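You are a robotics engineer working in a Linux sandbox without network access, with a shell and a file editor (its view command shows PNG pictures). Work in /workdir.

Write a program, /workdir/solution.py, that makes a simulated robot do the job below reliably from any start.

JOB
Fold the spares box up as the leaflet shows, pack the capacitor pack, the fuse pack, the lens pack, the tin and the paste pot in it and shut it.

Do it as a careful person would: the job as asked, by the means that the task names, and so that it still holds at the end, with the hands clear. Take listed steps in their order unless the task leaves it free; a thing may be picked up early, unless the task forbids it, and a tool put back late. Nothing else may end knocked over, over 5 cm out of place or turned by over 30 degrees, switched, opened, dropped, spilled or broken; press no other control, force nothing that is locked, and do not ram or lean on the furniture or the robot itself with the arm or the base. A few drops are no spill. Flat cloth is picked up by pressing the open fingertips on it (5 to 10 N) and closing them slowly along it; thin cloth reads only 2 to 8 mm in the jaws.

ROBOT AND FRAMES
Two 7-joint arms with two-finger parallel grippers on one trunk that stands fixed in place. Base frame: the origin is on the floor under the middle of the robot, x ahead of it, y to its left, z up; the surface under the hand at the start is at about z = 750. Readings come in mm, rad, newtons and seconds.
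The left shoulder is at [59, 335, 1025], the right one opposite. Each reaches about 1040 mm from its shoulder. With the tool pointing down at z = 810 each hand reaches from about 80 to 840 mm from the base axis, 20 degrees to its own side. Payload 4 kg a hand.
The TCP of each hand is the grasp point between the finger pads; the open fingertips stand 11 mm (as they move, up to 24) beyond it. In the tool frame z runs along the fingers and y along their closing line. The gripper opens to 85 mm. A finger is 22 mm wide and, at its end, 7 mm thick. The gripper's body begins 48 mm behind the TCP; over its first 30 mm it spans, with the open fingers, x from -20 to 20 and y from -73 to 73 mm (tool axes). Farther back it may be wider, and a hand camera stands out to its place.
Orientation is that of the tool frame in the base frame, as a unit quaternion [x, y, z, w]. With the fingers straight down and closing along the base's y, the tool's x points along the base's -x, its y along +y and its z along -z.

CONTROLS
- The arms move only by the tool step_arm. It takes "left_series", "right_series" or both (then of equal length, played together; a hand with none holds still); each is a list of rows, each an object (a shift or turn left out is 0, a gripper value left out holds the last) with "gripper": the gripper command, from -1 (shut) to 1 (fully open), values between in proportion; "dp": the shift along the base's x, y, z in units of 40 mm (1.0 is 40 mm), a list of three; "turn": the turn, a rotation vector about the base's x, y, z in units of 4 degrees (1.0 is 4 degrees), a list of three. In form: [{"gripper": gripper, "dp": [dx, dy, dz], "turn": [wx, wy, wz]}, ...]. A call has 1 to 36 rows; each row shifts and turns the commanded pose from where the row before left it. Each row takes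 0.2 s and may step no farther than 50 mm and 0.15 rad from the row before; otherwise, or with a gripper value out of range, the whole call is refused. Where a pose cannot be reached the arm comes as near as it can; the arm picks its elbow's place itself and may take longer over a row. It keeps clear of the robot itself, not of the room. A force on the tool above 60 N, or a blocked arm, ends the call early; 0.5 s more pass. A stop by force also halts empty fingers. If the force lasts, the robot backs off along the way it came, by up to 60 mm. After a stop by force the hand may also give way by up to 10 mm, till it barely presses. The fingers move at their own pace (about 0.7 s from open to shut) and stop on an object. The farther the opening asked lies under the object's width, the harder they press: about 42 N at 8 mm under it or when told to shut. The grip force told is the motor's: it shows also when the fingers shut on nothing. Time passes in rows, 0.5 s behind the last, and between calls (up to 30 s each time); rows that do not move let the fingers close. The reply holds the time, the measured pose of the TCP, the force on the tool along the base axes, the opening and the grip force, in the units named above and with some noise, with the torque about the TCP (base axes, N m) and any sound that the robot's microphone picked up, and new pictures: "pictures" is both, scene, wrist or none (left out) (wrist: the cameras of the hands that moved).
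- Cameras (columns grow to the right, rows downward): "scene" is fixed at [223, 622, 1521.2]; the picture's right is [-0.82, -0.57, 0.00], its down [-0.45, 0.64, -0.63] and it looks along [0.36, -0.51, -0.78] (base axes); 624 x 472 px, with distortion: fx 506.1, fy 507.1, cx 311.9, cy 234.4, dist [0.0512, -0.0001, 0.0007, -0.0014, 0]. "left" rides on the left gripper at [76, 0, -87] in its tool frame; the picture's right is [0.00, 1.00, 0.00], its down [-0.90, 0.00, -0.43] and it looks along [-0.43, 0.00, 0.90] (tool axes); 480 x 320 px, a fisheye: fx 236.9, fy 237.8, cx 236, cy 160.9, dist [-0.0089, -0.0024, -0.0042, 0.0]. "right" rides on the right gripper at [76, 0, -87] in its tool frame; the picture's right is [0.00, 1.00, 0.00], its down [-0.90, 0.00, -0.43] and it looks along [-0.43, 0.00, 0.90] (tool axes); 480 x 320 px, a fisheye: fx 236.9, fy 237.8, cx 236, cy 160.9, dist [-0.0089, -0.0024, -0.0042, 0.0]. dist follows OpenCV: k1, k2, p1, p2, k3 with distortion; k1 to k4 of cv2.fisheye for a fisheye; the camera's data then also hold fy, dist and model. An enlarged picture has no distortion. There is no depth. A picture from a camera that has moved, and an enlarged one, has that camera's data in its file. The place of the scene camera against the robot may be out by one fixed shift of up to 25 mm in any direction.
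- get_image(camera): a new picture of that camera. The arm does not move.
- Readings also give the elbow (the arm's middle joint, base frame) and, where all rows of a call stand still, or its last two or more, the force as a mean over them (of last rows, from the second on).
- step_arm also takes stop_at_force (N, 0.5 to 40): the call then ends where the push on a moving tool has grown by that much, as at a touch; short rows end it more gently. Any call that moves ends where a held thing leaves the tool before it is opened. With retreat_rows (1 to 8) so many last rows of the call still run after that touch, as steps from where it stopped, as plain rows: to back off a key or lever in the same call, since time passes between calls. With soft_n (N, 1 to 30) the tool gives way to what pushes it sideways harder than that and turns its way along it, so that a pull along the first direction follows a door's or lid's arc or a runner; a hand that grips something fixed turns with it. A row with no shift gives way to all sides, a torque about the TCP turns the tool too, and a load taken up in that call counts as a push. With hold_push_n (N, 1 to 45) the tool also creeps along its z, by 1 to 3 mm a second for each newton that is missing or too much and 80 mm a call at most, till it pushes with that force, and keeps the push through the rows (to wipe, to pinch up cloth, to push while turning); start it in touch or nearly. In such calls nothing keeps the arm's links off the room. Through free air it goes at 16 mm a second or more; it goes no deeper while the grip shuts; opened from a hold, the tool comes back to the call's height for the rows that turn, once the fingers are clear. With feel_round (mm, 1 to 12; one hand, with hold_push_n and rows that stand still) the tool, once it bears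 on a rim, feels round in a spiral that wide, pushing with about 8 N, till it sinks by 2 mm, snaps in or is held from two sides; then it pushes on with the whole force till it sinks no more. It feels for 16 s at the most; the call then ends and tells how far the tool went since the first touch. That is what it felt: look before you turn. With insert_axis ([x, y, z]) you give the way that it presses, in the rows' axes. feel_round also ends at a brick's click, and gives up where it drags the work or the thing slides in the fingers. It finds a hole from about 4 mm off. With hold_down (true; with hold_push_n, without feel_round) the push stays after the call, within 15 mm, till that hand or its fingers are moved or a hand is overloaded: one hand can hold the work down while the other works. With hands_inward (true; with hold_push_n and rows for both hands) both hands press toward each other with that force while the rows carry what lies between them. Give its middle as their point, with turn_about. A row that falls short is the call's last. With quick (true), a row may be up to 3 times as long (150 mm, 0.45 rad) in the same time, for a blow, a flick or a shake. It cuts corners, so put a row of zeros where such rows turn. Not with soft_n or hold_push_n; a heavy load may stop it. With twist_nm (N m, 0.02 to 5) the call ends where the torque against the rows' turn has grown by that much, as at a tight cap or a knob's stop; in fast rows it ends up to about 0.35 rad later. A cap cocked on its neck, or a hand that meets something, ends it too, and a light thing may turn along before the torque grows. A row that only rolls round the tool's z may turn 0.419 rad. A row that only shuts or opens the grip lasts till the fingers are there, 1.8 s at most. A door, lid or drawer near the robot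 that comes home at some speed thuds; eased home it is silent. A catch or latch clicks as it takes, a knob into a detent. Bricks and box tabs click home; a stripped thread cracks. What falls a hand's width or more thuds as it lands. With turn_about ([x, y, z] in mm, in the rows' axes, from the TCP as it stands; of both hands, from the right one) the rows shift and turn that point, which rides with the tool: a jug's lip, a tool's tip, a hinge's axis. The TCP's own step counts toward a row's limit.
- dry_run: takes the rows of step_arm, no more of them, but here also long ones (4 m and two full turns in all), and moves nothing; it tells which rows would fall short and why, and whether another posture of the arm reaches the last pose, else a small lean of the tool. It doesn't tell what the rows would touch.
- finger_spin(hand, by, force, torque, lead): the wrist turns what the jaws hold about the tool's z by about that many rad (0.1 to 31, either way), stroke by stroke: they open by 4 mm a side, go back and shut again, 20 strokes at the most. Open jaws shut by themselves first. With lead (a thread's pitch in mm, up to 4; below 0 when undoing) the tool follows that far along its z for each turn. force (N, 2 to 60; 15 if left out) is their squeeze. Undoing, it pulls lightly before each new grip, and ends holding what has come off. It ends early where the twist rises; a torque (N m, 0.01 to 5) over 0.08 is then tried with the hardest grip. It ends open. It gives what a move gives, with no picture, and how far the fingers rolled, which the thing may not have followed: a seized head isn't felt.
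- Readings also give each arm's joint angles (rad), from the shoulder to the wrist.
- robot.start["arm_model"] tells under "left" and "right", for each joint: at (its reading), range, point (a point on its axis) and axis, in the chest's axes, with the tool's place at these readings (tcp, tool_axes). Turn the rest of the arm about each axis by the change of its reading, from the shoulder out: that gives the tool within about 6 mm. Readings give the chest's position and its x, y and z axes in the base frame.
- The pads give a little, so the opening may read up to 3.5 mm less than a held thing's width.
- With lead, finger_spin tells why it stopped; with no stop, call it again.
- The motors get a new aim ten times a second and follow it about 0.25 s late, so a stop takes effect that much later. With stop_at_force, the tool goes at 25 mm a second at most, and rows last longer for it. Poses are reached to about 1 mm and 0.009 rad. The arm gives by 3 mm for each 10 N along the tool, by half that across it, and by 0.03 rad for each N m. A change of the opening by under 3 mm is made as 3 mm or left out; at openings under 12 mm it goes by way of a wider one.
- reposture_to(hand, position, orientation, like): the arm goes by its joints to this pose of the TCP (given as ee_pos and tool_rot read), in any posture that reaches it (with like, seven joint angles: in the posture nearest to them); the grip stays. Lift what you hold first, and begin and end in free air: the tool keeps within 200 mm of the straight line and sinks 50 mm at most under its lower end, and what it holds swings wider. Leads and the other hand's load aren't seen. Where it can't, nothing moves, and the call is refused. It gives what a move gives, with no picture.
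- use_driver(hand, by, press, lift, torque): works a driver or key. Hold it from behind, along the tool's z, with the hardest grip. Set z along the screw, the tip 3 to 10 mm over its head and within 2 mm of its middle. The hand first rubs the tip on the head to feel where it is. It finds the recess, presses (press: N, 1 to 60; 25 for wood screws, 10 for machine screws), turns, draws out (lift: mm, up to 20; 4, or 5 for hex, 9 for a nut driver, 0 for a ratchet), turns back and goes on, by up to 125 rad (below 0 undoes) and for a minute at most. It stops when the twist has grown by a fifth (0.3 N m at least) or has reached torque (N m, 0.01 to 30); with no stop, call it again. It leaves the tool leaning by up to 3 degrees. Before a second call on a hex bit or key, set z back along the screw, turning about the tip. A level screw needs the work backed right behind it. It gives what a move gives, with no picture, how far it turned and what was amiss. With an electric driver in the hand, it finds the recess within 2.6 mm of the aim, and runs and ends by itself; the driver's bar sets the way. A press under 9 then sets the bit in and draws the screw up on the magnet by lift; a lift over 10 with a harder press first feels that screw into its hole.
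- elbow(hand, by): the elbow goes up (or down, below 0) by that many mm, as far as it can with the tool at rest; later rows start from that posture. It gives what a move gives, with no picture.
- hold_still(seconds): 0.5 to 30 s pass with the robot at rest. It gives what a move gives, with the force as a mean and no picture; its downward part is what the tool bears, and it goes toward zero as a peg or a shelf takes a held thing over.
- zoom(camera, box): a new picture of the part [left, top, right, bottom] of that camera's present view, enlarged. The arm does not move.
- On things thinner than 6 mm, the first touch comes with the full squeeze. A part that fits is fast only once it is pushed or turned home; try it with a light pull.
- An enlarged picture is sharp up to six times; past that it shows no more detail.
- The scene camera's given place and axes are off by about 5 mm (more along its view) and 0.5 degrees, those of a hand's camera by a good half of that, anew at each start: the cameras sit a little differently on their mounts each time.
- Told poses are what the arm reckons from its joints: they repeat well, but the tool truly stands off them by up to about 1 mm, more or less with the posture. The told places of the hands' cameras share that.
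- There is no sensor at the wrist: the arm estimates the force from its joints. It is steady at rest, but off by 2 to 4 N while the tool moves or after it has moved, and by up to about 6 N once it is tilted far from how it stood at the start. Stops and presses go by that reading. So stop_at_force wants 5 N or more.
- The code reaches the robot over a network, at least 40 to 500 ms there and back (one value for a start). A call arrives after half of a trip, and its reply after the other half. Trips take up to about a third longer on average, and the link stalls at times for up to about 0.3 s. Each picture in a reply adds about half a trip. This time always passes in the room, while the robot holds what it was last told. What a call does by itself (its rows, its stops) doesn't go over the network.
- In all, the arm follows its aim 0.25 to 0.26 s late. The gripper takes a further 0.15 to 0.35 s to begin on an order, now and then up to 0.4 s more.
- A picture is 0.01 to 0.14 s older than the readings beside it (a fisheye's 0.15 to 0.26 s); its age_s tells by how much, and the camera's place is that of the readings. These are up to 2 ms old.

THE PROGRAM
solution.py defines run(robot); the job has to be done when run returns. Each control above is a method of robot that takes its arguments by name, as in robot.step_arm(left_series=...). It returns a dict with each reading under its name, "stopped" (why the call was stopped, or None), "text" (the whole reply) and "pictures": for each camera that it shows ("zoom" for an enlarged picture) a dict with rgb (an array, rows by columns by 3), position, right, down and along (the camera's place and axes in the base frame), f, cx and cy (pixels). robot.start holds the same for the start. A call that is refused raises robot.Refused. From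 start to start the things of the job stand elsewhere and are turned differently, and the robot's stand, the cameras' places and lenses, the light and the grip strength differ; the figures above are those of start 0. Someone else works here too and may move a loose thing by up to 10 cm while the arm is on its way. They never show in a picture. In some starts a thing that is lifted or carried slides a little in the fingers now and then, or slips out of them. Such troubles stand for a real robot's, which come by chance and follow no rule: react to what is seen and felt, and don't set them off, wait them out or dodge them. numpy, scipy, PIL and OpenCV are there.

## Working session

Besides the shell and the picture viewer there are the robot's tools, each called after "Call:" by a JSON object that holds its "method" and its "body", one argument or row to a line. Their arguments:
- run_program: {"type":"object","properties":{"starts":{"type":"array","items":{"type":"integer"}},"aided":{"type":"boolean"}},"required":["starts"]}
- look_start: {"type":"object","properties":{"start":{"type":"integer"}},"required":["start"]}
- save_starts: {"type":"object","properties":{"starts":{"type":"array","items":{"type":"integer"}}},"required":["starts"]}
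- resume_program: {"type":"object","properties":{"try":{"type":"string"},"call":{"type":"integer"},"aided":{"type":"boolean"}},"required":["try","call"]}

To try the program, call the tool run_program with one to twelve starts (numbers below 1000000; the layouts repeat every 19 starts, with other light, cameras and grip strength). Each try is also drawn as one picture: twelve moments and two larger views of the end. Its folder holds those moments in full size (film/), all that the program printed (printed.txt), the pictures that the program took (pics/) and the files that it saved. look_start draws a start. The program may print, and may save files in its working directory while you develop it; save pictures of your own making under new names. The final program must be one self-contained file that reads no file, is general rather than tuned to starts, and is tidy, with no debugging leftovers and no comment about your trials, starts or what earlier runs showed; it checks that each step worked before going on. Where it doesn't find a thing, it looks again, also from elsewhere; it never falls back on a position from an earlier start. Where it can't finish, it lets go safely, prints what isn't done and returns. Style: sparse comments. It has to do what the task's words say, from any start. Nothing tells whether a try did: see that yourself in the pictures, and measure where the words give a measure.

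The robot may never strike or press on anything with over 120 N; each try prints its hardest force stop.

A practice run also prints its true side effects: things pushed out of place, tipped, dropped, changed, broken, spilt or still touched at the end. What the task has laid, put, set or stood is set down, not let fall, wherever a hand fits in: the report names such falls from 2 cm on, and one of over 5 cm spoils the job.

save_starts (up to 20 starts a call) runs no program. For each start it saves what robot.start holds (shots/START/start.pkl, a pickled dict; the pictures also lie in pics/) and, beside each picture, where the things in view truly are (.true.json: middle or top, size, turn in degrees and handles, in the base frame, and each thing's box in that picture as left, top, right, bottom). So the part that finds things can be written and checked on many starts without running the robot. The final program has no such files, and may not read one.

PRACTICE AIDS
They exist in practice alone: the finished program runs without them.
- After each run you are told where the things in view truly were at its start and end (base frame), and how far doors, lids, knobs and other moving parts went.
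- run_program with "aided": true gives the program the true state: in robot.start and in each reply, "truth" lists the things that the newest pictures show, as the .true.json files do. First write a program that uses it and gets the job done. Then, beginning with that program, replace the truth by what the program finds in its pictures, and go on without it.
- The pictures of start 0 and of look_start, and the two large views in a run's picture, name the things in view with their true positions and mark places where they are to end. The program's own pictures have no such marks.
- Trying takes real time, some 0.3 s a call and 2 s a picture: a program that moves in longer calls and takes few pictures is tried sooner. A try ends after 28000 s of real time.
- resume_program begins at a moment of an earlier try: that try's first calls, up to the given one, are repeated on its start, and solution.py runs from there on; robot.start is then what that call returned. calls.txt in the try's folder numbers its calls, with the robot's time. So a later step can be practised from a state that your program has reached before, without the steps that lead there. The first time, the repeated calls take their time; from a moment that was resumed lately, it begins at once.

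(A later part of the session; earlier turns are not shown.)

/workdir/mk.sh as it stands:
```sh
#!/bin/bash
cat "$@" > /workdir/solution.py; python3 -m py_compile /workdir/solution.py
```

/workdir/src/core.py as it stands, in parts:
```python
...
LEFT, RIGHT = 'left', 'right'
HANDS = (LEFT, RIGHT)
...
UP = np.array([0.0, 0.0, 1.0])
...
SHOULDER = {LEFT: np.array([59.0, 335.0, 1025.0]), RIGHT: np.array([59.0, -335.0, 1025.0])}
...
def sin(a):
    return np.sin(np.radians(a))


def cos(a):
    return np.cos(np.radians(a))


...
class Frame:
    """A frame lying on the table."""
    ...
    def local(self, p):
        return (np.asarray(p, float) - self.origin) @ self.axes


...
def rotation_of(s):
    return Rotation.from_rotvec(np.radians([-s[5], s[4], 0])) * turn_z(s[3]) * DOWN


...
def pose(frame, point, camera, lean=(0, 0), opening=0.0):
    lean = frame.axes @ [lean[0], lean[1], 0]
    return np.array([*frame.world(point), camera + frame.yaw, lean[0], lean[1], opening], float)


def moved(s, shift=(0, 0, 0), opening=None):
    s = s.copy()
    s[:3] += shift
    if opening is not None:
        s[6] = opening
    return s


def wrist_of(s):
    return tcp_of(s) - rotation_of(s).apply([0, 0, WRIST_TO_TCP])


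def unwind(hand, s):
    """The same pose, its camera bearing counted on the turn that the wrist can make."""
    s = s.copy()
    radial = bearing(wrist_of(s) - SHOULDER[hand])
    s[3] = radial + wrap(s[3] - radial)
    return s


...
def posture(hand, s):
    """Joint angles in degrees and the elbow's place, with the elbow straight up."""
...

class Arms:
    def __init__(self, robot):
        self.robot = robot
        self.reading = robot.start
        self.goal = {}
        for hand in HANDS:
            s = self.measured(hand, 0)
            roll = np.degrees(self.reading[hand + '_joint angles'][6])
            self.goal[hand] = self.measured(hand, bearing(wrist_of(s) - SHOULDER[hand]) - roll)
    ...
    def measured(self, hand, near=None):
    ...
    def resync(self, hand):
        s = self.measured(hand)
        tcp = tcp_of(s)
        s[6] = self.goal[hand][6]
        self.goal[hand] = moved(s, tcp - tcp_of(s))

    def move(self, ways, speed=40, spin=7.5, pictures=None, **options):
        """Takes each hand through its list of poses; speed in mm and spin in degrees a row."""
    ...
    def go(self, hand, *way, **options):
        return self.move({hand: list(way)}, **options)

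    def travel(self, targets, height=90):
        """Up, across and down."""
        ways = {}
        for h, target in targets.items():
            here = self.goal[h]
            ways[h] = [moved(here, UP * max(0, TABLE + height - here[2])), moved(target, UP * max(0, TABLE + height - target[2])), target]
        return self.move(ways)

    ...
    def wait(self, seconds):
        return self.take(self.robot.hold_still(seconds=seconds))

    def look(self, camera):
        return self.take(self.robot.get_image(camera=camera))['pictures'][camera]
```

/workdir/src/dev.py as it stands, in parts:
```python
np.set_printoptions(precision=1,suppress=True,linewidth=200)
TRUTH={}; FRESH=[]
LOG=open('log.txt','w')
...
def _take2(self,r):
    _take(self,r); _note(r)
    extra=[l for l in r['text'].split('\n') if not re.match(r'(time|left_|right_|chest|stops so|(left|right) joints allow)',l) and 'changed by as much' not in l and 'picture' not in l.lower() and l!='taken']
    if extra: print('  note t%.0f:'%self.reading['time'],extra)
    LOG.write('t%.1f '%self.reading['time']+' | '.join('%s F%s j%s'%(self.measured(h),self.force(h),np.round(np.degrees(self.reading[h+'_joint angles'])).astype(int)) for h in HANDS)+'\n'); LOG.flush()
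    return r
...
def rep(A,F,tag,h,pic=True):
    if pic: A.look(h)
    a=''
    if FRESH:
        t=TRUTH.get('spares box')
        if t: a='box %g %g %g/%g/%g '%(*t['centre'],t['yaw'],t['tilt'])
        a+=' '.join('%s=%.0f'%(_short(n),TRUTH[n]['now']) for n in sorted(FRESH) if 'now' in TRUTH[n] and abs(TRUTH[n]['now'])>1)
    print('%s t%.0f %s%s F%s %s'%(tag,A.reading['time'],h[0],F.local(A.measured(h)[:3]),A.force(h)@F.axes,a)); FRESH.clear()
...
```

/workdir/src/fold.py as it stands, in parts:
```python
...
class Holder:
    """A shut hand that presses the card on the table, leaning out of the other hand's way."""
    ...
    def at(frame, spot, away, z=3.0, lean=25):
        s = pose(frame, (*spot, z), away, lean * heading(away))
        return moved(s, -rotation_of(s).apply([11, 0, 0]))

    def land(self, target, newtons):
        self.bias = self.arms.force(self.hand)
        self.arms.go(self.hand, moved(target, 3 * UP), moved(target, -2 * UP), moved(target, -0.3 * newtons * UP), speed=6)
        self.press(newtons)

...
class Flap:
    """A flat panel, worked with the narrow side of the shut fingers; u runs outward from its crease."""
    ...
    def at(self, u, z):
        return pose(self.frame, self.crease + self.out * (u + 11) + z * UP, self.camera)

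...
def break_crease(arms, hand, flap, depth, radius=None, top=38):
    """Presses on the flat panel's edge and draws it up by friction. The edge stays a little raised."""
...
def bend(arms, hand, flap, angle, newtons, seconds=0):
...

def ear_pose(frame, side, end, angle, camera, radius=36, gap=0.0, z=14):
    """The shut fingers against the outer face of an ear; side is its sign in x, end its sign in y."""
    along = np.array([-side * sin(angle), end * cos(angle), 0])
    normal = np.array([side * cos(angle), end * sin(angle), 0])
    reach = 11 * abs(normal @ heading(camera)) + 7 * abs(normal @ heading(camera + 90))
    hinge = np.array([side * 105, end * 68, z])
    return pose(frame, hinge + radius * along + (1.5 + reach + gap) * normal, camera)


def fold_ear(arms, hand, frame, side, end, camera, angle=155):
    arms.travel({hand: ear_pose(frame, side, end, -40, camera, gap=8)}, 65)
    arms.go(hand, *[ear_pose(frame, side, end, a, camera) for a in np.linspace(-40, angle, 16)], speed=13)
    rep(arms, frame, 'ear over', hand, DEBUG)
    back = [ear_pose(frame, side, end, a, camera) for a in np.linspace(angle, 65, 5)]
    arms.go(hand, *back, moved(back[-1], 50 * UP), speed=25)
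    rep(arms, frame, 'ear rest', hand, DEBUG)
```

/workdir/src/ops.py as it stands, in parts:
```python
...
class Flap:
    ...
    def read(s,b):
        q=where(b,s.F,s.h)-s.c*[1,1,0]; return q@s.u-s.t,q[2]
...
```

Call:
{"method": "resume_program", "body": {
  "try": "030_start9",
  "call": 106,
  "aided": true
}}

```text
start 9: the program ran to its end; ended at 169 s after 14 calls; force stops 0; side effects: spares is still touched; picture: runs/031_start9/film.png
truly, at the start (base frame, mm): spares box middle [425.0, 140.0, 752.0], turned -33.0 degrees; capacitor pack middle [446.0, -188.0, 767.0], turned -65.0 degrees; spares box inside top [426.0, 142.0, 753.0], turned -33.0 degrees; fuse pack middle [281.0, -240.0, 764.0], turned -58.0 degrees; lens pack middle [386.0, -255.0, 765.0], turned -67.0 degrees; tin middle [354.0, -196.0, 764.0], turned -56.0 degrees; paste pot middle [314.0, -301.0, 766.0], turned -56.0 degrees; spares box front wall middle [373.0, 62.0, 752.0], turned to -0.0 degrees (shut 90.0, open 0.0); spares box wall top middle [358.0, 40.0, 752.0], turned to -0.0 degrees (shut 90.0, open 0.0); spares box inner wall middle [344.0, 19.0, 752.0], turned to 0.0 degrees (shut 90.0, open 0.0); spares box right front ear middle [475.0, -9.0, 752.0], turned to -0.0 degrees (shut 90.0, open 0.0); spares box left front ear middle [268.0, 128.0, 752.0], turned to 0.0 degrees (shut 90.0, open 0.0); spares box right side middle [528.0, 72.0, 752.0], turned to -0.0 degrees (shut 90.0, open 0.0); spares box left side middle [321.0, 209.0, 752.0], turned to 0.0 degrees (shut 90.0, open 0.0); spares box back wall middle [477.0, 219.0, 752.0], turned to -0.0 degrees (shut 90.0, open 0.0); black parts tray middle [371.0, -227.0, 755.0], turned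 -62.0 degrees
truly, at the end (base frame, mm): spares box middle [428.0, 140.0, 752.0], turned -33.0 degrees; capacitor pack middle [446.0, -188.0, 767.0], turned -65.0 degrees; spares box inside top [429.0, 141.0, 753.0], turned -33.0 degrees; fuse pack middle [281.0, -240.0, 764.0], turned -58.0 degrees; lens pack middle [386.0, -255.0, 765.0], turned -67.0 degrees; tin middle [354.0, -196.0, 764.0], turned -56.0 degrees; paste pot middle [314.0, -301.0, 766.0], turned -56.0 degrees; spares box left side middle [343.0, 194.0, 774.0], turned to 91.5 degrees (shut 90.0, open 0.0); spares box wall top middle [391.0, 82.0, 797.0], turned to 78.3 degrees (shut 90.0, open 0.0); spares box back wall middle [478.0, 219.0, 752.0], turned to 0.3 degrees (shut 90.0, open 0.0); spares box inner wall middle [393.0, 85.0, 776.0], turned to 100.6 degrees (shut 90.0, open 0.0); spares box front wall middle [389.0, 80.0, 774.0], turned to 89.5 degrees (shut 90.0, open 0.0); spares box left front ear middle [330.0, 121.0, 773.0], turned to 89.6 degrees (shut 90.0, open 0.0); spares box left back ear middle [376.0, 277.0, 774.0], turned to -40.3 degrees (shut 90.0, open 0.0); spares box right side middle [513.0, 85.0, 774.0], turned to 90.6 degrees (shut 90.0, open 0.0); spares box right back ear middle [574.0, 150.0, 774.0], turned to -41.8 degrees (shut 90.0, open 0.0)
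truly, parts that move: spares box front wall turns from 90 (shut) to 0 (open) degrees: -0 at the start, -0 to 90.5 on the way, 89.5 at the end; spares box wall top turns from 90 (shut) to 0 (open) degrees: -0 at the start, -0 to 97.5 on the way, 78.3 at the end; spares box inner wall turns from 90 (shut) to 0 (open) degrees: 0 at the start, 0 to 109.1 on the way, 100.6 at the end; spares box right front ear turns from 90 (shut) to 0 (open) degrees: -0 at the start, -0 to 90 on the way, 89.6 at the end; spares box left front ear turns from 90 (shut) to 0 (open) degrees: 0 at the start, 0 to 90 on the way, 89.6 at the end; spares box right side turns from 90 (shut) to 0 (open) degrees: -0 at the start, -0 to 90.6 on the way, 90.6 at the end; spares box left side turns from 90 (shut) to 0 (open) degrees: 0 at the start, 0 to 91.7 on the way, 91.5 at the end; spares box back wall turns from 90 (shut) to 0 (open) degrees: -0 at the start, -0 to 0.3 on the way, 0.3 at the end
low t158 r[  1.  -57.2   7.1] F[0.1 3.3 0.1] box 428 140 752/-33/0 Fwall=88 Iwall=50 LBear=-40 LFear=90 Lside=92 RBear=-42 RFear=90 Rside=91 Wtop=93
w25.6 t160 r[  0.8 -60.7   4. ] F[-1.7  3.1 -0.2] box 428 140 752/-33/0 Fwall=89 Iwall=64 LBear=-40 LFear=90 Lside=92 RBear=-42 RFear=90 Rside=91 Wtop=95
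w21.1 t161 r[  0.4 -62.7   5.1] F[-2.4  3.2 -0.1] box 428 140 752/-33/0 Fwall=88 Iwall=81 LBear=-40 LFear=90 Lside=92 RBear=-42 RFear=90 Rside=91 Wtop=84
shut w9.6 t164 r[  0.7 -68.5   5.9] F[-2.   2.4  0. ] box 428 140 752/-33/0 Fwall=90 Iwall=109 LBear=-40 LFear=90 Lside=92 RBear=-42 RFear=90 Rside=91 Wtop=71
shut w9.6 t165 r[  0.7 -68.5   5.9] F[-2.1  2.3  0. ] box 428 140 752/-33/0 Fwall=90 Iwall=109 LBear=-40 LFear=90 Lside=92 RBear=-42 RFear=90 Rside=91 Wtop=71
open t167 r[  1.2 -69.    6.7] F[-1.4  0.2  0.4] box 428 140 752/-33/0 Fwall=90 Iwall=101 LBear=-40 LFear=90 Lside=92 RBear=-42 RFear=90 Rside=91 Wtop=78
rest t168 r[  0.9 -69.2  99.9] F[-0.9 -0.2 -0.8] box 428 140 752/-33/0 Fwall=90 Iwall=101 LBear=-40 LFear=90 Lside=92 RFear=90 Rside=91 Wtop=78
```

```bash
cd /workdir
python3 - <<'E'
s=open('src/core.py').read()
s=s.replace('''class Arms:''','''HAND_BALLS = np.array([(0, 0, 8, 12), (0, 0, 26, 14), (0, 15, 45, 20), (0, -15, 45, 20), (0, 28, 70, 22), (0, -28, 70, 22),
                       (0, 38, 95, 23), (0, -38, 95, 23), (80, 0, 129, 35), (50, 0, 140, 28)]
                      + [(0, 0, t, 46) for t in range(130, 340, 40)], float)


def balls(hand, s):
    """Centres and radii of balls that cover the hand and its arm."""
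    offsets = HAND_BALLS[:, :3] * [1, 1, -1]
    offsets[2:8, 1] += np.sign(offsets[2:8, 1]) * s[6] * np.array([0.4, 0.4, 0.3, 0.3, 0.1, 0.1])
    elbow, wrist = posture(hand, s)[1], wrist_of(s)
    arm = [wrist + t * (elbow - wrist) for t in np.linspace(0.17, 1, 6)] + [elbow + t * (SHOULDER[hand] - elbow) for t in (0.2, 0.4, 0.6)]
    return np.vstack([s[:3] + rotation_of(s).apply(offsets), arm]), np.concatenate([HAND_BALLS[:, 3], [52] * len(arm)])


def clearance(poses):
    (a, ra), (b, rb) = (balls(h, poses[h]) for h in HANDS)
    return (np.linalg.norm(a[:, None] - b, axis=2) - ra[:, None] - rb).min()


class Arms:''')
open('src/core.py','w').write(s)
s=open('src/dev.py').read()
s+='''
_move=Arms.move
def _move2(self,ways,*a,**k):
    n=max(len(w) for w in ways.values()); prev=dict(self.goal); worst=(1e9,)
    for i in range(n):
        nxt={h:(unwind(h,ways[h][min(i,len(ways[h])-1)]) if h in ways else prev[h]) for h in HANDS}
        for t in (.33,.67,1): worst=min(worst,(clearance({h:prev[h]+t*(nxt[h]-prev[h]) for h in HANDS}),i))
        prev=nxt
    if worst[0]<0: print('  CLEAR %.0f at %d of %d'%(*worst,n))
    return _move(self,ways,*a,**k)
Arms.move=_move2
'''
s=s.replace("    if extra: print","    LOG.write(r['text']+'\\n')\n    if extra: print")
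s=s.replace("if 'now' in TRUTH[n] and abs(TRUTH[n]['now'])>1)","if 'now' in TRUTH[n] and abs(TRUTH[n]['now']-SEEN.get(n,0))>1.5)\n        SEEN.update({n:TRUTH[n]['now'] for n in FRESH if 'now' in TRUTH[n] and abs(TRUTH[n]['now']-SEEN.get(n,0))>1.5})")
s=s.replace("TRUTH={};","TRUTH={}; SEEN={};")
open('src/dev.py','w').write(s)
s=open('src/fold.py').read()
s=s.replace("ear_pose(frame, side, end, -40, camera, gap=8)","ear_pose(frame, side, end, -50, camera, gap=6)").replace("np.linspace(-40, angle, 16)","np.linspace(-50, angle, 16)").replace("gap=0.0, z=14","gap=0.0, z=9")
open('src/fold.py','w').write(s)
E
cat > exp/f13.py <<'E'
DEBUG=True
def run(robot):
    A=Arms(robot); F=Frame(427.7,140.2,-33.0)
    def W(y,z,w=0,x=0): return pose(F,(x,y,z),0,opening=w)
    A.goal[RIGHT]=unwind(RIGHT,W(-68,100,30))
    A.go(LEFT,moved(A.goal[LEFT],25*UP)); A.resync(LEFT)
    A.move({LEFT:[moved(A.goal[LEFT],60*UP),pose(F,(-140,110,90),0)],RIGHT:[pose(F,(0,-68,80),0,(0,-15))]})
    H=Holder(A,RIGHT); hp=pose(F,(0,-68,48),0,(0,-15))
    H.land(hp,25); rep(A,F,'seat',RIGHT)
    fold_ear(A,LEFT,F,-1,1,0)
    fold_ear(A,LEFT,F,1,1,0)
    def L(x,y,z): return pose(F,(x,y,z),0)
    X=-133.5-11
    A.go(RIGHT,moved(hp,10*UP)); A.resync(RIGHT)
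    hp=H.at(F,(0,35),-90)
    A.travel({LEFT:L(X-6,180,10),RIGHT:moved(hp,10*UP)},75)
    H.land(hp,35)
    A.go(LEFT,L(X-6,180,4),L(X-6,180,-2.5),speed=5); floor=F.local(A.measured(LEFT)[:3])[2]-0.5
    A.go(LEFT,L(X-4,180,floor),L(X+5,180,floor),speed=3.5); rep(A,F,'feel',LEFT,0); e=F.local(A.measured(LEFT)[:3])[0]
    arc=lambda a: L(e+7,71.5+3+105.5*cos(a),floor+105.5*sin(a))
    A.go(LEFT,*[arc(a) for a in (0,0,4,8,12,16,20,25,30)],speed=4); rep(A,F,'30',LEFT)
    A.go(LEFT,*[arc(a) for a in range(40,81,10)],speed=10); rep(A,F,'80',LEFT)
    A.go(LEFT,moved(arc(80),F.axes@[-25,0,0])); rep(A,F,'off',LEFT); A.look('scene'); rep(A,F,'off',RIGHT)
E
./mk.sh src/core.py src/dev.py src/fold.py exp/f13.py; tail -1 runs/031_start9/calls.txt
```

```text
120 168.5 s get_image
```

Call:
{"method": "resume_program", "body": {
  "try": "031_start9",
  "call": 120,
  "aided": true
}}

```text
start 9: the program ran to its end; ended at 216 s after 31 calls; force stops 0; side effects: spares is still touched; picture: runs/032_start9/film.png
truly, at the start (base frame, mm): spares box middle [425.0, 140.0, 752.0], turned -33.0 degrees; capacitor pack middle [446.0, -188.0, 767.0], turned -65.0 degrees; spares box inside top [426.0, 142.0, 753.0], turned -33.0 degrees; fuse pack middle [281.0, -240.0, 764.0], turned -58.0 degrees; lens pack middle [386.0, -255.0, 765.0], turned -67.0 degrees; tin middle [354.0, -196.0, 764.0], turned -56.0 degrees; paste pot middle [314.0, -301.0, 766.0], turned -56.0 degrees; spares box front wall middle [373.0, 62.0, 752.0], turned to -0.0 degrees (shut 90.0, open 0.0); spares box wall top middle [358.0, 40.0, 752.0], turned to -0.0 degrees (shut 90.0, open 0.0); spares box inner wall middle [344.0, 19.0, 752.0], turned to 0.0 degrees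 (shut 90.0, open 0.0); spares box right front ear middle [475.0, -9.0, 752.0], turned to -0.0 degrees (shut 90.0, open 0.0); spares box left front ear middle [268.0, 128.0, 752.0], turned to 0.0 degrees (shut 90.0, open 0.0); spares box right side middle [528.0, 72.0, 752.0], turned to -0.0 degrees (shut 90.0, open 0.0); spares box left side middle [321.0, 209.0, 752.0], turned to 0.0 degrees (shut 90.0, open 0.0); spares box back wall middle [477.0, 219.0, 752.0], turned to -0.0 degrees (shut 90.0, open 0.0); black parts tray middle [371.0, -227.0, 755.0], turned -62.0 degrees
truly, at the end (base frame, mm): spares box middle [429.0, 140.0, 752.0], turned -33.0 degrees; capacitor pack middle [446.0, -188.0, 767.0], turned -65.0 degrees; spares box inside top [429.0, 142.0, 753.0], turned -33.0 degrees; fuse pack middle [281.0, -240.0, 764.0], turned -58.0 degrees; paste pot middle [314.0, -301.0, 766.0], turned -56.0 degrees; spares box back wall middle [480.0, 219.0, 752.0], turned to 0.5 degrees (shut 90.0, open 0.0); spares box right back ear middle [531.0, 159.0, 774.0], turned to 82.5 degrees (shut 90.0, open 0.0); spares box left back ear middle [403.0, 241.0, 773.0], turned to 84.2 degrees (shut 90.0, open 0.0); spares box inner wall middle [393.0, 86.0, 776.0], turned to 98.2 degrees (shut 90.0, open 0.0); spares box wall top middle [391.0, 83.0, 797.0], turned to 80.8 degrees (shut 90.0, open 0.0); spares box right side middle [514.0, 85.0, 774.0], turned to 90.6 degrees (shut 90.0, open 0.0); spares box front wall middle [389.0, 80.0, 774.0], turned to 89.4 degrees (shut 90.0, open 0.0); spares box left side middle [344.0, 195.0, 774.0], turned to 91.3 degrees (shut 90.0, open 0.0); spares box left front ear middle [331.0, 122.0, 773.0], turned to 89.6 degrees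 (shut 90.0, open 0.0); spares box lid middle [528.0, 294.0, 752.0], turned to -0.7 degrees (shut 90.0, open 0.0); spares box left lid wing middle [434.0, 358.0, 752.0], turned to -0.1 degrees (shut 90.0, open 0.0)
truly, parts that move: spares box front wall turns from 90 (shut) to 0 (open) degrees: -0 at the start, -0 to 90.6 on the way, 89.4 at the end; spares box wall top turns from 90 (shut) to 0 (open) degrees: -0 at the start, -0 to 95.2 on the way, 80.8 at the end; spares box inner wall turns from 90 (shut) to 0 (open) degrees: 0 at the start, 0 to 109.1 on the way, 98.2 at the end; spares box right front ear turns from 90 (shut) to 0 (open) degrees: -0 at the start, -0 to 90.1 on the way, 90.1 at the end; spares box left front ear turns from 90 (shut) to 0 (open) degrees: 0 at the start, 0 to 89.6 on the way, 89.6 at the end; spares box right side turns from 90 (shut) to 0 (open) degrees: -0 at the start, -0 to 90.6 on the way, 90.6 at the end; spares box left side turns from 90 (shut) to 0 (open) degrees: 0 at the start, 0 to 91.6 on the way, 91.3 at the end; spares box back wall turns from 90 (shut) to 0 (open) degrees: -0 at the start, -0 to 0.5 on the way, 0.5 at the end
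  note t176: ['heard: click, click']
seat t177 r[  1.3 -67.7  48.1] F[-1.5 -3.5 21.3] box 428 140 752/-33/0 Fwall=91 Iwall=98 LBear=-40 Lside=92 RBear=-42 Rside=91 Wtop=81
ear over t183 l[-78.3  40.9   8.9] F[0.1 4.5 1. ] box 428 140 752/-33/0 LBear=163
ear rest t186 l[-79.   94.1  59.2] F[ 0.7  1.7 -1.4] box 428 140 752/-33/0 LBear=84 RFear=90
ear over t192 l[75.3 41.1  8.7] F[-3.6  3.  -0.8] box 428 140 752/-33/0 RBear=159
ear rest t194 l[76.3 94.2 59.3] F[ 0.3  1.5 -0.4] box 428 140 752/-33/0 RBear=82
feel t207 l[-145.5  179.4    0.3] F[-9.5  3.4  3.5] 
30 t211 l[-139.4  166.4   52.9] F[ 0.1  0.8 -1.4] box 428 140 752/-33/0 LFear=90
80 t214 l[-139.7   93.4  104. ] F[-0.9  0.8 -0.4] box 428 140 752/-33/0 
off t216 l[-164.4   93.3  104.6] F[ 0.7  0.6 -0.7] box 429 140 752/-33/0 
off t216 r[ 0.7 45.6  7.3] F[-0.6  0.1 31.8] box 429 140 752/-33/0
```

```bash
cd /workdir
tail -3 runs/032_start9/calls.txt | tr '\n' ';'; cat > exp/f14.py <<'E'
DEBUG=True
def run(robot):
    A=Arms(robot); F=Frame(428.5,140.2,-33.0)
    def L(x,y,z): return pose(F,(x,y,z),0)
    X=-101.5-11; Y=106
    A.travel({LEFT:L(X-6,Y,10)},60)
    A.go(LEFT,L(X-6,Y,4),L(X-6,Y,-2.5),speed=5); floor=F.local(A.measured(LEFT)[:3])[2]-0.5
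    A.go(LEFT,L(X-4,Y,floor),L(X+5,Y,floor),speed=3.5); rep(A,F,'feel',LEFT,0); e=F.local(A.measured(LEFT)[:3])[0]
    r=Y-71.5+3
    arc=lambda a: L(e+14,71.5-3+r*cos(a),floor+(r+5)*sin(a))
    A.go(LEFT,*[arc(a) for a in (0,0,8,16,24,32)],speed=4); rep(A,F,'32',LEFT)
    A.go(LEFT,*[arc(a) for a in (40,48,55)],speed=5); rep(A,F,'55',LEFT)
    A.go(LEFT,moved(arc(55),F.axes@[-65,0,0]),speed=15); rep(A,F,'off',LEFT)
    R=214.5
    arc=lambda a: L(0,71.5+R*cos(a)+1.5*sin(a)+6,1.5+R*sin(a)-10)
    A.go(LEFT,L(-175,300,30),L(0,305,20))
    A.go(LEFT,*[arc(a) for a in np.linspace(10,50,7)],speed=20); rep(A,F,'50',LEFT)
    A.go(LEFT,*[arc(a) for a in np.linspace(56,96,7)],speed=20); rep(A,F,'96',LEFT)
    A.go(LEFT,*[arc(a) for a in np.linspace(90,38,7)],moved(arc(38),F.axes@[0,15,30]),speed=35); rep(A,F,'rest',LEFT)
    A.go(RIGHT,moved(A.goal[RIGHT],25*UP)); A.resync(RIGHT)
    H=Holder(A,RIGHT)
    spot=lambda a,s=80: H.at(F,(0,71.5+s*cos(a)-1.5*sin(a)),-90,1.5+s*sin(a)+1.5*cos(a))
    A.move({LEFT:[L(-150,260,170),L(-170,196,120)],RIGHT:[moved(spot(70),20*UP),spot(60)]}); rep(A,F,'near',RIGHT)
    A.go(RIGHT,*[spot(a) for a in np.linspace(55,6,8)],speed=10); rep(A,F,'down',RIGHT)
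    H.land(spot(0),35); rep(A,F,'flat',RIGHT); rep(A,F,'flat',LEFT)
E
./mk.sh src/core.py src/dev.py src/fold.py exp/f14.py
```

```text
149 215.6 s get_image;150 215.7 s get_image;151 215.9 s get_image;
```

Call:
{"method": "resume_program", "body": {
  "try": "032_start9",
  "call": 149,
  "aided": true
}}

```text
start 9: the program ran to its end; ended at 256 s after 28 calls; force stops 0; side effects: spares lid is still touched; picture: runs/033_start9/film.png
truly, at the start (base frame, mm): spares box middle [425.0, 140.0, 752.0], turned -33.0 degrees; capacitor pack middle [446.0, -188.0, 767.0], turned -65.0 degrees; spares box inside top [426.0, 142.0, 753.0], turned -33.0 degrees; fuse pack middle [281.0, -240.0, 764.0], turned -58.0 degrees; lens pack middle [386.0, -255.0, 765.0], turned -67.0 degrees; tin middle [354.0, -196.0, 764.0], turned -56.0 degrees; paste pot middle [314.0, -301.0, 766.0], turned -56.0 degrees; spares box front wall middle [373.0, 62.0, 752.0], turned to -0.0 degrees (shut 90.0, open 0.0); spares box wall top middle [358.0, 40.0, 752.0], turned to -0.0 degrees (shut 90.0, open 0.0); spares box inner wall middle [344.0, 19.0, 752.0], turned to 0.0 degrees (shut 90.0, open 0.0); spares box right front ear middle [475.0, -9.0, 752.0], turned to -0.0 degrees (shut 90.0, open 0.0); spares box left front ear middle [268.0, 128.0, 752.0], turned to 0.0 degrees (shut 90.0, open 0.0); spares box right side middle [528.0, 72.0, 752.0], turned to -0.0 degrees (shut 90.0, open 0.0); spares box left side middle [321.0, 209.0, 752.0], turned to 0.0 degrees (shut 90.0, open 0.0); spares box back wall middle [477.0, 219.0, 752.0], turned to -0.0 degrees (shut 90.0, open 0.0); black parts tray middle [371.0, -227.0, 755.0], turned -62.0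 degrees
truly, at the end (base frame, mm): spares box middle [429.0, 140.0, 757.0], turned -33.0 degrees; capacitor pack middle [446.0, -188.0, 767.0], turned -65.0 degrees; spares box inside top [430.0, 142.0, 759.0], turned -33.0 degrees; fuse pack middle [281.0, -240.0, 764.0], turned -58.0 degrees; paste pot middle [314.0, -301.0, 766.0], turned -56.0 degrees; spares box lid middle [530.0, 293.0, 752.0], turned to 0.1 degrees (shut 90.0, open 0.0); spares box back wall middle [481.0, 219.0, 752.0], turned to 4.4 degrees (shut 90.0, open 0.0); spares box left back ear middle [406.0, 242.0, 774.0], turned to 84.1 degrees (shut 90.0, open 0.0); spares box right back ear middle [534.0, 159.0, 774.0], turned to 82.4 degrees (shut 90.0, open 0.0); spares box lid flap middle [577.0, 364.0, 752.0], turned to 0.1 degrees (shut 90.0, open 0.0); spares box left lid wing middle [437.0, 358.0, 751.0], turned to 0.0 degrees (shut 90.0, open 0.0); spares box right lid wing middle [627.0, 233.0, 752.0], turned to 0.1 degrees (shut 90.0, open 0.0); spares box left side middle [346.0, 197.0, 780.0], turned to 90.5 degrees (shut 90.0, open 0.0); spares box right side middle [515.0, 86.0, 780.0], turned to 89.6 degrees (shut 90.0, open 0.0); spares box inner wall middle [395.0, 88.0, 786.0], turned to 98.2 degrees (shut 90.0, open 0.0); spares box wall top middle [394.0, 86.0, 808.0], turned to 80.8 degrees (shut 90.0, open 0.0)
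truly, parts that move: spares box front wall turns from 90 (shut) to 0 (open) degrees: -0 at the start, -0 to 90.6 on the way, 89.4 at the end; spares box wall top turns from 90 (shut) to 0 (open) degrees: -0 at the start, -0 to 80.8 on the way, 80.8 at the end; spares box inner wall turns from 90 (shut) to 0 (open) degrees: 0 at the start, 0 to 100.6 on the way, 98.2 at the end; spares box right front ear turns from 90 (shut) to 0 (open) degrees: -0 at the start, -0 to 89.6 on the way, 89.6 at the end; spares box left front ear turns from 90 (shut) to 0 (open) degrees: 0 at the start, 0 to 90.1 on the way, 89.6 at the end; spares box right side turns from 90 (shut) to 0 (open) degrees: -0 at the start, -0 to 90.6 on the way, 89.6 at the end; spares box left side turns from 90 (shut) to 0 (open) degrees: 0 at the start, 0 to 91.5 on the way, 90.5 at the end; spares box back wall turns from 90 (shut) to 0 (open) degrees: -0 at the start, -0 to 26 on the way, 4.4 at the end
feel t220 l[-112.3  106.2    0.3] F[-10.1   4.4   4.6] 
32 t223 l[-109.9  101.1   16.8] F[-17.1   7.1  -6.3] box 430 139 752/-33/0 Bwall=26 Fwall=89 Iwall=98 LBear=85 Lside=91 RBear=83 Rside=90 Wtop=81
55 t225 l[-98.4  90.1  34.2] F[-1.1  2.5 -1.6] box 430 139 752/-33/0 Bwall=4
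off t227 l[-163.3   90.4   34.7] F[1.3 2.  2.2] box 430 139 752/-33/0 
50 t233 l[ -0.9 216.7 155.5] F[ 0.9  4.  -0.6] box 430 139 752/-33/0 RFear=90
96 t238 l[ -0.2  56.3 204.3] F[ 0.2  3.4 -0.8] box 430 139 752/-33/0 lid=-2
rest t240 l[  0.2 262.8 152.9] F[-0.8 -0.5  0.4] box 430 139 752/-33/0 
  note t243: ['right hand out of reach, approached as far as the arm can: row 11 (row 11: joint 7 at its end (1 is at the shoulder); short by 0.0 mm and 0.122 rad)']
near t248 r[ -0.3 120.   76.6] F[ 0.6  0.6 -1.2] box 429 140 752/-33/0 
down t251 r[  0.2 160.4  16. ] F[ 0.8 -0.5 -0.3] box 429 140 752/-33/0 
flat t255 r[  0.2 161.4   6.9] F[ 0.3 -3.8 29.9] box 429 140 757/-33/5 lid=0
flat t255 l[-170.3  196.   119.4] F[-0.7  2.6 -0.2] box 429 140 757/-33/5
```

```bash
cd /workdir; sed -n '150,163p' runs/033_start9/calls.txt | tr '\n' ';'; cat > exp/f15.py <<'E'
DEBUG=True
def run(robot):
    A=Arms(robot); F=Frame(429.5,139.5,-33.0)
    def L(x,y,z): return pose(F,(x,y,z),0)
    def N(x,y,z): return pose(F,(x,y,z),90)
    R=214.5
    arc=lambda a,n=5: N(0,71.5+(R-n)*cos(a)+1.5*sin(a)+11,max(1,1.5+R*sin(a)-12))
    A.go(LEFT,L(-165,150,70),N(0,310,70),N(0,305,2))
    A.go(LEFT,*[arc(a) for a in (3,3,5,8,12,16,20)],speed=8); rep(A,F,'20',LEFT)
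    A.go(LEFT,*[arc(a) for a in np.linspace(26,50,5)],speed=20); rep(A,F,'50',LEFT)
    A.go(LEFT,*[arc(a,3) for a in np.linspace(56,96,7)],speed=20); rep(A,F,'96',LEFT)
    A.go(LEFT,*[arc(a,0) for a in np.linspace(90,38,7)],moved(arc(38,0),F.axes@[0,15,30]),speed=35); rep(A,F,'rest',LEFT)
    A.go(RIGHT,moved(A.goal[RIGHT],25*UP)); A.resync(RIGHT)
    H=Holder(A,RIGHT)
    spot=lambda a,s=80: H.at(F,(0,71.5+s*cos(a)-1.5*sin(a)),-60,1.5+s*sin(a)+1.5*cos(a))
    A.move({LEFT:[L(-150,260,170),L(-170,196,120)],RIGHT:[moved(spot(70),20*UP),spot(60)]}); rep(A,F,'near',RIGHT)
    A.go(RIGHT,*[spot(a) for a in np.linspace(55,6,8)],speed=10); rep(A,F,'down',RIGHT)
    H.land(spot(0),35); rep(A,F,'flat',RIGHT); rep(A,F,'flat',LEFT)
    for f,a,t in ((Flap(F,(-97,196),180,36.5,0),160,5),(Flap(F,(97,196),0,36.5,0),160,5),(Flap(F,(0,249.5),90,36.5,90),105,0)):
        A.travel({LEFT:f.at(42.5,12)},60) if f.out[0]<0.5 else A.go(LEFT,moved(A.goal[LEFT],20*UP),L(0,240,70),moved(f.at(42.5,12),55*UP),f.at(42.5,12))
        break_crease(A,LEFT,f,11)
        bend(A,LEFT,f,a,4,t)
    A.go(LEFT,N(0,330,200))
    A.go(RIGHT,*[spot(a) for a in np.linspace(0,60,9)],speed=8); rep(A,F,'free',RIGHT);rep(A,F,'free',LEFT)
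E
./mk.sh src/core.py src/dev.py src/fold.py exp/f15.py
```

```text
150 217.3 s step_arm;151 218.7 s step_arm;152 220.1 s step_arm;153 223.2 s step_arm;154 223.3 s get_image;155 224.9 s step_arm;156 225.1 s get_image;157 226.7 s step_arm;158 226.8 s get_image;159 230.1 s step_arm;160 233.4 s step_arm;161 233.6 s get_image;162 237.8 s step_arm;163 237.9 s get_image;
```

Call:
{"method": "resume_program", "body": {
  "try": "033_start9",
  "call": 158,
  "aided": true
}}

```text
start 9: the program ran to its end; ended at 329 s after 60 calls; force stops 0; side effects: none; picture: runs/034_start9/film.png
truly, at the start (base frame, mm): spares box middle [425.0, 140.0, 752.0], turned -33.0 degrees; capacitor pack middle [446.0, -188.0, 767.0], turned -65.0 degrees; spares box inside top [426.0, 142.0, 753.0], turned -33.0 degrees; fuse pack middle [281.0, -240.0, 764.0], turned -58.0 degrees; lens pack middle [386.0, -255.0, 765.0], turned -67.0 degrees; tin middle [354.0, -196.0, 764.0], turned -56.0 degrees; paste pot middle [314.0, -301.0, 766.0], turned -56.0 degrees; spares box front wall middle [373.0, 62.0, 752.0], turned to -0.0 degrees (shut 90.0, open 0.0); spares box wall top middle [358.0, 40.0, 752.0], turned to -0.0 degrees (shut 90.0, open 0.0); spares box inner wall middle [344.0, 19.0, 752.0], turned to 0.0 degrees (shut 90.0, open 0.0); spares box right front ear middle [475.0, -9.0, 752.0], turned to -0.0 degrees (shut 90.0, open 0.0); spares box left front ear middle [268.0, 128.0, 752.0], turned to 0.0 degrees (shut 90.0, open 0.0); spares box right side middle [528.0, 72.0, 752.0], turned to -0.0 degrees (shut 90.0, open 0.0); spares box left side middle [321.0, 209.0, 752.0], turned to 0.0 degrees (shut 90.0, open 0.0); spares box back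 wall middle [477.0, 219.0, 752.0], turned to -0.0 degrees (shut 90.0, open 0.0); black parts tray middle [371.0, -227.0, 755.0], turned -62.0 degrees
truly, at the end (base frame, mm): spares box middle [429.0, 140.0, 752.0], turned -33.0 degrees; capacitor pack middle [446.0, -188.0, 767.0], turned -65.0 degrees; spares box inside top [430.0, 141.0, 753.0], turned -33.0 degrees; fuse pack middle [281.0, -240.0, 764.0], turned -58.0 degrees; lens pack middle [386.0, -255.0, 765.0], turned -67.0 degrees; tin middle [354.0, -196.0, 764.0], turned -56.0 degrees; paste pot middle [314.0, -301.0, 766.0], turned -56.0 degrees; spares box lid middle [522.0, 280.0, 807.0], turned to 6.9 degrees (shut 90.0, open 0.0); spares box back wall middle [480.0, 217.0, 761.0], turned to 25.8 degrees (shut 90.0, open 0.0); spares box right lid wing middle [599.0, 222.0, 823.0], turned to 91.9 degrees (shut 90.0, open 0.0); spares box left lid wing middle [438.0, 328.0, 823.0], turned to 92.2 degrees (shut 90.0, open 0.0); spares box right back ear middle [533.0, 158.0, 774.0], turned to 82.1 degrees (shut 90.0, open 0.0); spares box left back ear middle [405.0, 241.0, 774.0], turned to 83.9 degrees (shut 90.0, open 0.0); spares box lid flap middle [554.0, 329.0, 861.0], turned to 49.4 degrees (shut 90.0, open 0.0); spares box right side middle [514.0, 84.0, 774.0], turned to 89.2 degrees (shut 90.0, open 0.0); spares box left side middle [345.0, 196.0, 774.0], turned to 90.1 degrees (shut 90.0, open 0.0)
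truly, parts that move: spares box front wall turns from 90 (shut) to 0 (open) degrees: -0 at the start, -0 to 89.4 on the way, 89.4 at the end; spares box wall top turns from 90 (shut) to 0 (open) degrees: -0 at the start, -0 to 80.9 on the way, 80.9 at the end; spares box inner wall turns from 90 (shut) to 0 (open) degrees: 0 at the start, 0 to 98.2 on the way, 98.1 at the end; spares box right front ear turns from 90 (shut) to 0 (open) degrees: -0 at the start, -0 to -0 on the way, -0 at the end; spares box left front ear turns from 90 (shut) to 0 (open) degrees: 0 at the start, 0 to 89.6 on the way, 89.6 at the end; spares box right side turns from 90 (shut) to 0 (open) degrees: -0 at the start, -0 to 90.6 on the way, 89.2 at the end; spares box left side turns from 90 (shut) to 0 (open) degrees: 0 at the start, 0 to 91.3 on the way, 90.1 at the end; spares box back wall turns from 90 (shut) to 0 (open) degrees: -0 at the start, -0 to 75.6 on the way, 25.8 at the end
20 t234 l[ -0.6 284.6  64.4] F[-1.4  9.5  1.5] box 430 139 752/-33/0 Bwall=15 Fwall=89 Iwall=98 LBear=84 Lside=90 lid=6 RBear=82 Rside=90 Wtop=81
50 t237 l[ -0.8 218.7 153.8] F[ 0.2  4.8 -0.7] box 430 139 752/-33/0 Bwall=29 lid=26 Lflap=3
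96 t240 l[ -0.8  62.1 202.9] F[-0.1  1.7  0.1] box 430 139 752/-33/0 Bwall=76 LBear=89 RBear=88
rest t243 l[ -0.7 267.9 151.7] F[-2.3  1.6 -0.9] box 430 139 752/-33/0 Bwall=30 LBear=85 lid=10 RBear=83
  note t246: ['right hand out of reach, approached as far as the arm can: row 11 (row 11: joint 7 at its end (1 is at the shoulder); short by 2.0 mm and 0.07 rad)']
near t252 r[ -5.6 119.6  76.3] F[-0.9  0.3 -0.3] box 429 140 752/-33/0 
down t255 r[ -5.  159.5  16.1] F[ 1.   0.2 -0.2] box 433 146 782/-33/25 Bwall=26
flat t259 r[ -5.3 160.6   7.1] F[ 0.4 -1.8 29.2] box 436 151 796/-33/33 lid=7
flat t259 l[-170.   196.2  120.1] F[-0.6  2.1  1.1] box 436 151 796/-33/33 
  floor -0.5 edge -0.9 push 10.5
kick 22.9 t267 l[-139.2  196.7   17.9] F[-22.8   4.6   6.8] box 436 151 796/-33/33 LLwing=28
back t269 l[-151.2  196.7    1.9] F[0.7 1.7 1.5] box 436 151 796/-33/33 LLwing=9
over t273 l[-85.1 196.5  12.4] F[-2.9  0.5  6.6] box 436 151 796/-33/33 LLwing=157
rest t281 l[-125.5  196.7   49.9] F[-0.7  0.7 -0.7] box 436 151 796/-33/33 LLwing=92
  floor -0.1 edge 1.4 push 10.3
kick 11.9 t290 l[137.2 196.6  25.2] F[11.9  3.   4.5] box 436 151 796/-33/33 RLwing=42
back t292 l[150.3 196.9   1.8] F[-0.8  1.3  1.8] box 436 151 796/-33/33 RLwing=17
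over t296 l[ 87.  196.5  13.7] F[3.4 0.5 4.7] box 436 151 796/-33/33 RLwing=155
rest t305 l[125.5 196.3  49.1] F[-0.5  1.9 -1.6] box 436 151 796/-33/33 RLwing=92
  floor -0.6 edge 1.3 push 10.4
kick 15.3 t315 l[  0.1 291.2  21.6] F[ 0.4 16.5  3.4] box 436 151 796/-33/33 Lflap=37
back t317 l[  0.2 304.5   1.7] F[0.6 1.6 2.1] box 436 151 796/-33/33 Lflap=14
over t320 l[  0.9 258.4  26.8] F[-0.9  8.2  0.8] box 436 151 796/-33/33 Lflap=100
rest t322 l[  1.4 292.4  43.4] F[-1.6  1.4 -0.3] box 436 151 796/-33/33 Lflap=50
free t329 r[ -5.7 119.1  76.6] F[-0.1  0.1 -1.3] box 429 140 752/-33/0 
free t329 l[  1.3 331.2 199.1] F[-3.   2.7  0.4] box 429 140 752/-33/0
```

```bash
cd /workdir
tail -1 runs/034_start9/calls.txt; cat > exp/f16.py <<'E'
DEBUG=True
def run(robot):
    A=Arms(robot); F=Frame(429,139.7,-33.0)
    def K(y,z,lean=22): return pose(F,(0,y+11*cos(lean),z-11*sin(lean)),90,(0,lean))
    def rise(a):
        m=min(22,90-a)
        return K(71.5+177*cos(a)+1.5*sin(a)-18*sin(m),1.5+177*sin(a)-1.5*cos(a)-18*cos(m))
    def lid(al,s,gap=0,lean=22): return K(71.5-s*cos(al)+(1.5+gap)*sin(al),46.5+s*sin(al)+(1.5+gap)*cos(al),lean)
    def W(y,z,lean=0): return pose(F,(0,y,z),0,(0,lean))
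    H=Holder(A,RIGHT); hp=W(-68,48,-20)
    A.move({RIGHT:[moved(hp,50*UP),moved(hp,8*UP)],LEFT:[moved(rise(20),F.axes@[0,50,40]),rise(20)]})
    H.land(hp,25)
    A.go(LEFT,*[rise(a) for a in range(25,91,8)],speed=20); rep(A,F,'upright',LEFT)
    A.go(LEFT,*[lid(a,115) for a in (85,77,68,60,52)],speed=15); rep(A,F,'52',LEFT)
    A.go(RIGHT,moved(hp,6*UP),W(-125,75,-10),W(-125,110)); rep(A,F,'R off',RIGHT)
    A.go(LEFT,*[lid(a,115) for a in (45,37,30,23)],speed=12); rep(A,F,'23',LEFT); rep(A,F,'  ',RIGHT)
    A.go(LEFT,lid(22,17,1.5),speed=15); rep(A,F,'hinge',LEFT)
    A.go(LEFT,moved(lid(22,17),-8*UP),speed=4); rep(A,F,'press',LEFT); rep(A,F,'  ',RIGHT)
    def flap(al,th,r=22,push=0):
        d=th-al
        y=71.5-133*cos(al)-r*cos(d)-(4.5-push)*sin(d); z=46.5+133*sin(al)-r*sin(d)+(4.5-push)*cos(d)
        return W(y-4,z-3)
    A.go(RIGHT,flap(22,30),*[flap(22,t,push=3*(t-50)/50) for t in (45,60,75,90,102)],speed=6); rep(A,F,'flap',RIGHT)
    A.move({RIGHT:[flap(a,100,push=3) for a in (18,15,12)],LEFT:[moved(lid(a,17,0,a),-8*UP) for a in (18,15,12)]},speed=5); rep(A,F,'in',RIGHT)
    A.go(RIGHT,W(-80,58),W(-80,90),W(-45,85),speed=15); rep(A,F,'over',RIGHT)
    A.move({RIGHT:[W(-48,60),W(-50,43)],LEFT:[moved(lid(a,17,0,a),-8*UP) for a in (6,0)]},speed=6); rep(A,F,'shut',RIGHT)
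    A.wait(3)
    A.move({RIGHT:[W(-50,60),W(-120,130)],LEFT:[lid(0,17,10,0),lid(0,-40,90,0)]}); rep(A,F,'free',RIGHT); A.wait(5); rep(A,F,'free',RIGHT)
E
./mk.sh src/core.py src/dev.py src/fold.py exp/f16.py
```

```text
218 329.0 s get_image
```

Call:
{"method": "resume_program", "body": {
  "try": "034_start9",
  "call": 218,
  "aided": true
}}

```text
start 9: the program ran to its end; ended at 380 s after 32 calls; force stops 0; side effects: none; picture: runs/035_start9/film.png
truly, at the start (base frame, mm): spares box middle [425.0, 140.0, 752.0], turned -33.0 degrees; capacitor pack middle [446.0, -188.0, 767.0], turned -65.0 degrees; spares box inside top [426.0, 142.0, 753.0], turned -33.0 degrees; fuse pack middle [281.0, -240.0, 764.0], turned -58.0 degrees; lens pack middle [386.0, -255.0, 765.0], turned -67.0 degrees; tin middle [354.0, -196.0, 764.0], turned -56.0 degrees; paste pot middle [314.0, -301.0, 766.0], turned -56.0 degrees; spares box front wall middle [373.0, 62.0, 752.0], turned to -0.0 degrees (shut 90.0, open 0.0); spares box wall top middle [358.0, 40.0, 752.0], turned to -0.0 degrees (shut 90.0, open 0.0); spares box inner wall middle [344.0, 19.0, 752.0], turned to 0.0 degrees (shut 90.0, open 0.0); spares box right front ear middle [475.0, -9.0, 752.0], turned to -0.0 degrees (shut 90.0, open 0.0); spares box left front ear middle [268.0, 128.0, 752.0], turned to 0.0 degrees (shut 90.0, open 0.0); spares box right side middle [528.0, 72.0, 752.0], turned to -0.0 degrees (shut 90.0, open 0.0); spares box left side middle [321.0, 209.0, 752.0], turned to 0.0 degrees (shut 90.0, open 0.0); spares box back wall middle [477.0, 219.0, 752.0], turned to -0.0 degrees (shut 90.0, open 0.0); black parts tray middle [371.0, -227.0, 755.0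], turned -62.0 degrees
truly, at the end (base frame, mm): spares box middle [429.0, 140.0, 752.0], turned -33.0 degrees; capacitor pack middle [446.0, -188.0, 767.0], turned -65.0 degrees; spares box inside top [430.0, 142.0, 753.0], turned -33.0 degrees; fuse pack middle [281.0, -240.0, 764.0], turned -58.0 degrees; lens pack middle [386.0, -255.0, 765.0], turned -67.0 degrees; tin middle [354.0, -196.0, 764.0], turned -56.0 degrees; paste pot middle [314.0, -301.0, 766.0], turned -56.0 degrees; spares box wall top middle [392.0, 83.0, 797.0], turned to 81.1 degrees (shut 90.0, open 0.0); spares box front wall middle [390.0, 80.0, 774.0], turned to 89.4 degrees (shut 90.0, open 0.0); spares box inner wall middle [394.0, 86.0, 776.0], turned to 97.9 degrees (shut 90.0, open 0.0); spares box lid flap middle [553.0, 328.0, 862.0], turned to 49.4 degrees (shut 90.0, open 0.0); spares box right side middle [514.0, 84.0, 774.0], turned to 89.1 degrees (shut 90.0, open 0.0); spares box left side middle [345.0, 196.0, 774.0], turned to 90.1 degrees (shut 90.0, open 0.0); spares box lid middle [522.0, 280.0, 808.0], turned to 7.8 degrees (shut 90.0, open 0.0); spares box left lid wing middle [437.0, 328.0, 823.0], turned to 92.2 degrees (shut 90.0, open 0.0); spares box right lid wing middle [598.0, 221.0, 823.0], turned to 91.9 degrees (shut 90.0, open 0.0)
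truly, parts that move: spares box front wall turns from 90 (shut) to 0 (open) degrees: -0 at the start, -0 to 90.6 on the way, 89.4 at the end; spares box wall top turns from 90 (shut) to 0 (open) degrees: -0 at the start, -0 to 81.1 on the way, 81.1 at the end; spares box inner wall turns from 90 (shut) to 0 (open) degrees: 0 at the start, 0 to 98.2 on the way, 97.9 at the end; spares box right front ear turns from 90 (shut) to 0 (open) degrees: -0 at the start, -0 to -0 on the way, -0 at the end; spares box left front ear turns from 90 (shut) to 0 (open) degrees: 0 at the start, 0 to 89.6 on the way, 89.6 at the end; spares box right side turns from 90 (shut) to 0 (open) degrees: -0 at the start, -0 to 89.6 on the way, 89.1 at the end; spares box left side turns from 90 (shut) to 0 (open) degrees: 0 at the start, 0 to 90.5 on the way, 90.1 at the end; spares box back wall turns from 90 (shut) to 0 (open) degrees: -0 at the start, -0 to 75.6 on the way, 25.6 at the end
  note t332: ['right hand out of reach, approached as far as the arm can: row 13 (row 13: joint 7 at its end (1 is at the shoulder); short by 4.0 mm and 0.122 rad)']
  note t334: ['right hand out of reach, approached as far as the arm can: row 1 (row 1: joint 7 at its end (1 is at the shoulder); short by 5.0 mm and 0.122 rad)']
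upright t346 l[  0.7 163.7 277.9] F[0.1 2.4 0.7] box 429 140 752/-33/0 Bwall=26 Fwall=90 Iwall=98 LBear=84 LLwing=92 Lside=90 lid=7 Lflap=49 RBear=82 Rside=89 Wtop=81
52 t349 l[  1.3  89.5 255.3] F[-0.2  2.4  3. ] box 429 140 752/-33/0 
R off t351 r[  -0.1 -125.1  109.7] F[-1.2 -0.4  0.7] box 429 140 752/-33/0 RLwing=92
23 t353 l[  0.5  53.4 209.9] F[-0.5  2.6  3.2] box 429 140 752/-33/0 
   t353 r[  -0.3 -125.   109.5] F[-1.5 -0.3  1. ] box 429 140 752/-33/0 
hinge t356 l[  0.9 144.1 174. ] F[-0.7  1.  -0.6] box 429 140 752/-33/0 
press t358 l[  1.2 143.9 163.7] F[-0.9  1.7  0.8] box 429 140 752/-33/0 
   t358 r[  -0.3 -125.1  109.5] F[-1.6 -0.2  1. ] box 429 140 752/-33/0 
flap t362 r[ -0.4 -60.5  71.1] F[ 0.4 -0.   0.8] box 429 140 752/-33/0 
in t364 r[ -0.1 -64.6  48.6] F[-1.4  2.3  0.2] box 429 140 752/-33/0 
over t367 r[ -0.3 -45.   84.3] F[-1.1 -0.3 -0.6] box 429 140 752/-33/0 
shut t369 r[ -0.5 -49.6  42.3] F[-1.3 -0.8  0.6] box 429 140 752/-33/0 
free t374 r[  -0.8 -120.1  129.4] F[1.  0.1 0.3] box 429 140 752/-33/0 
free t380 r[  -0.8 -119.8  128.9] F[ 1.1 -0.1  0.1] box 429 140 752/-33/0
```

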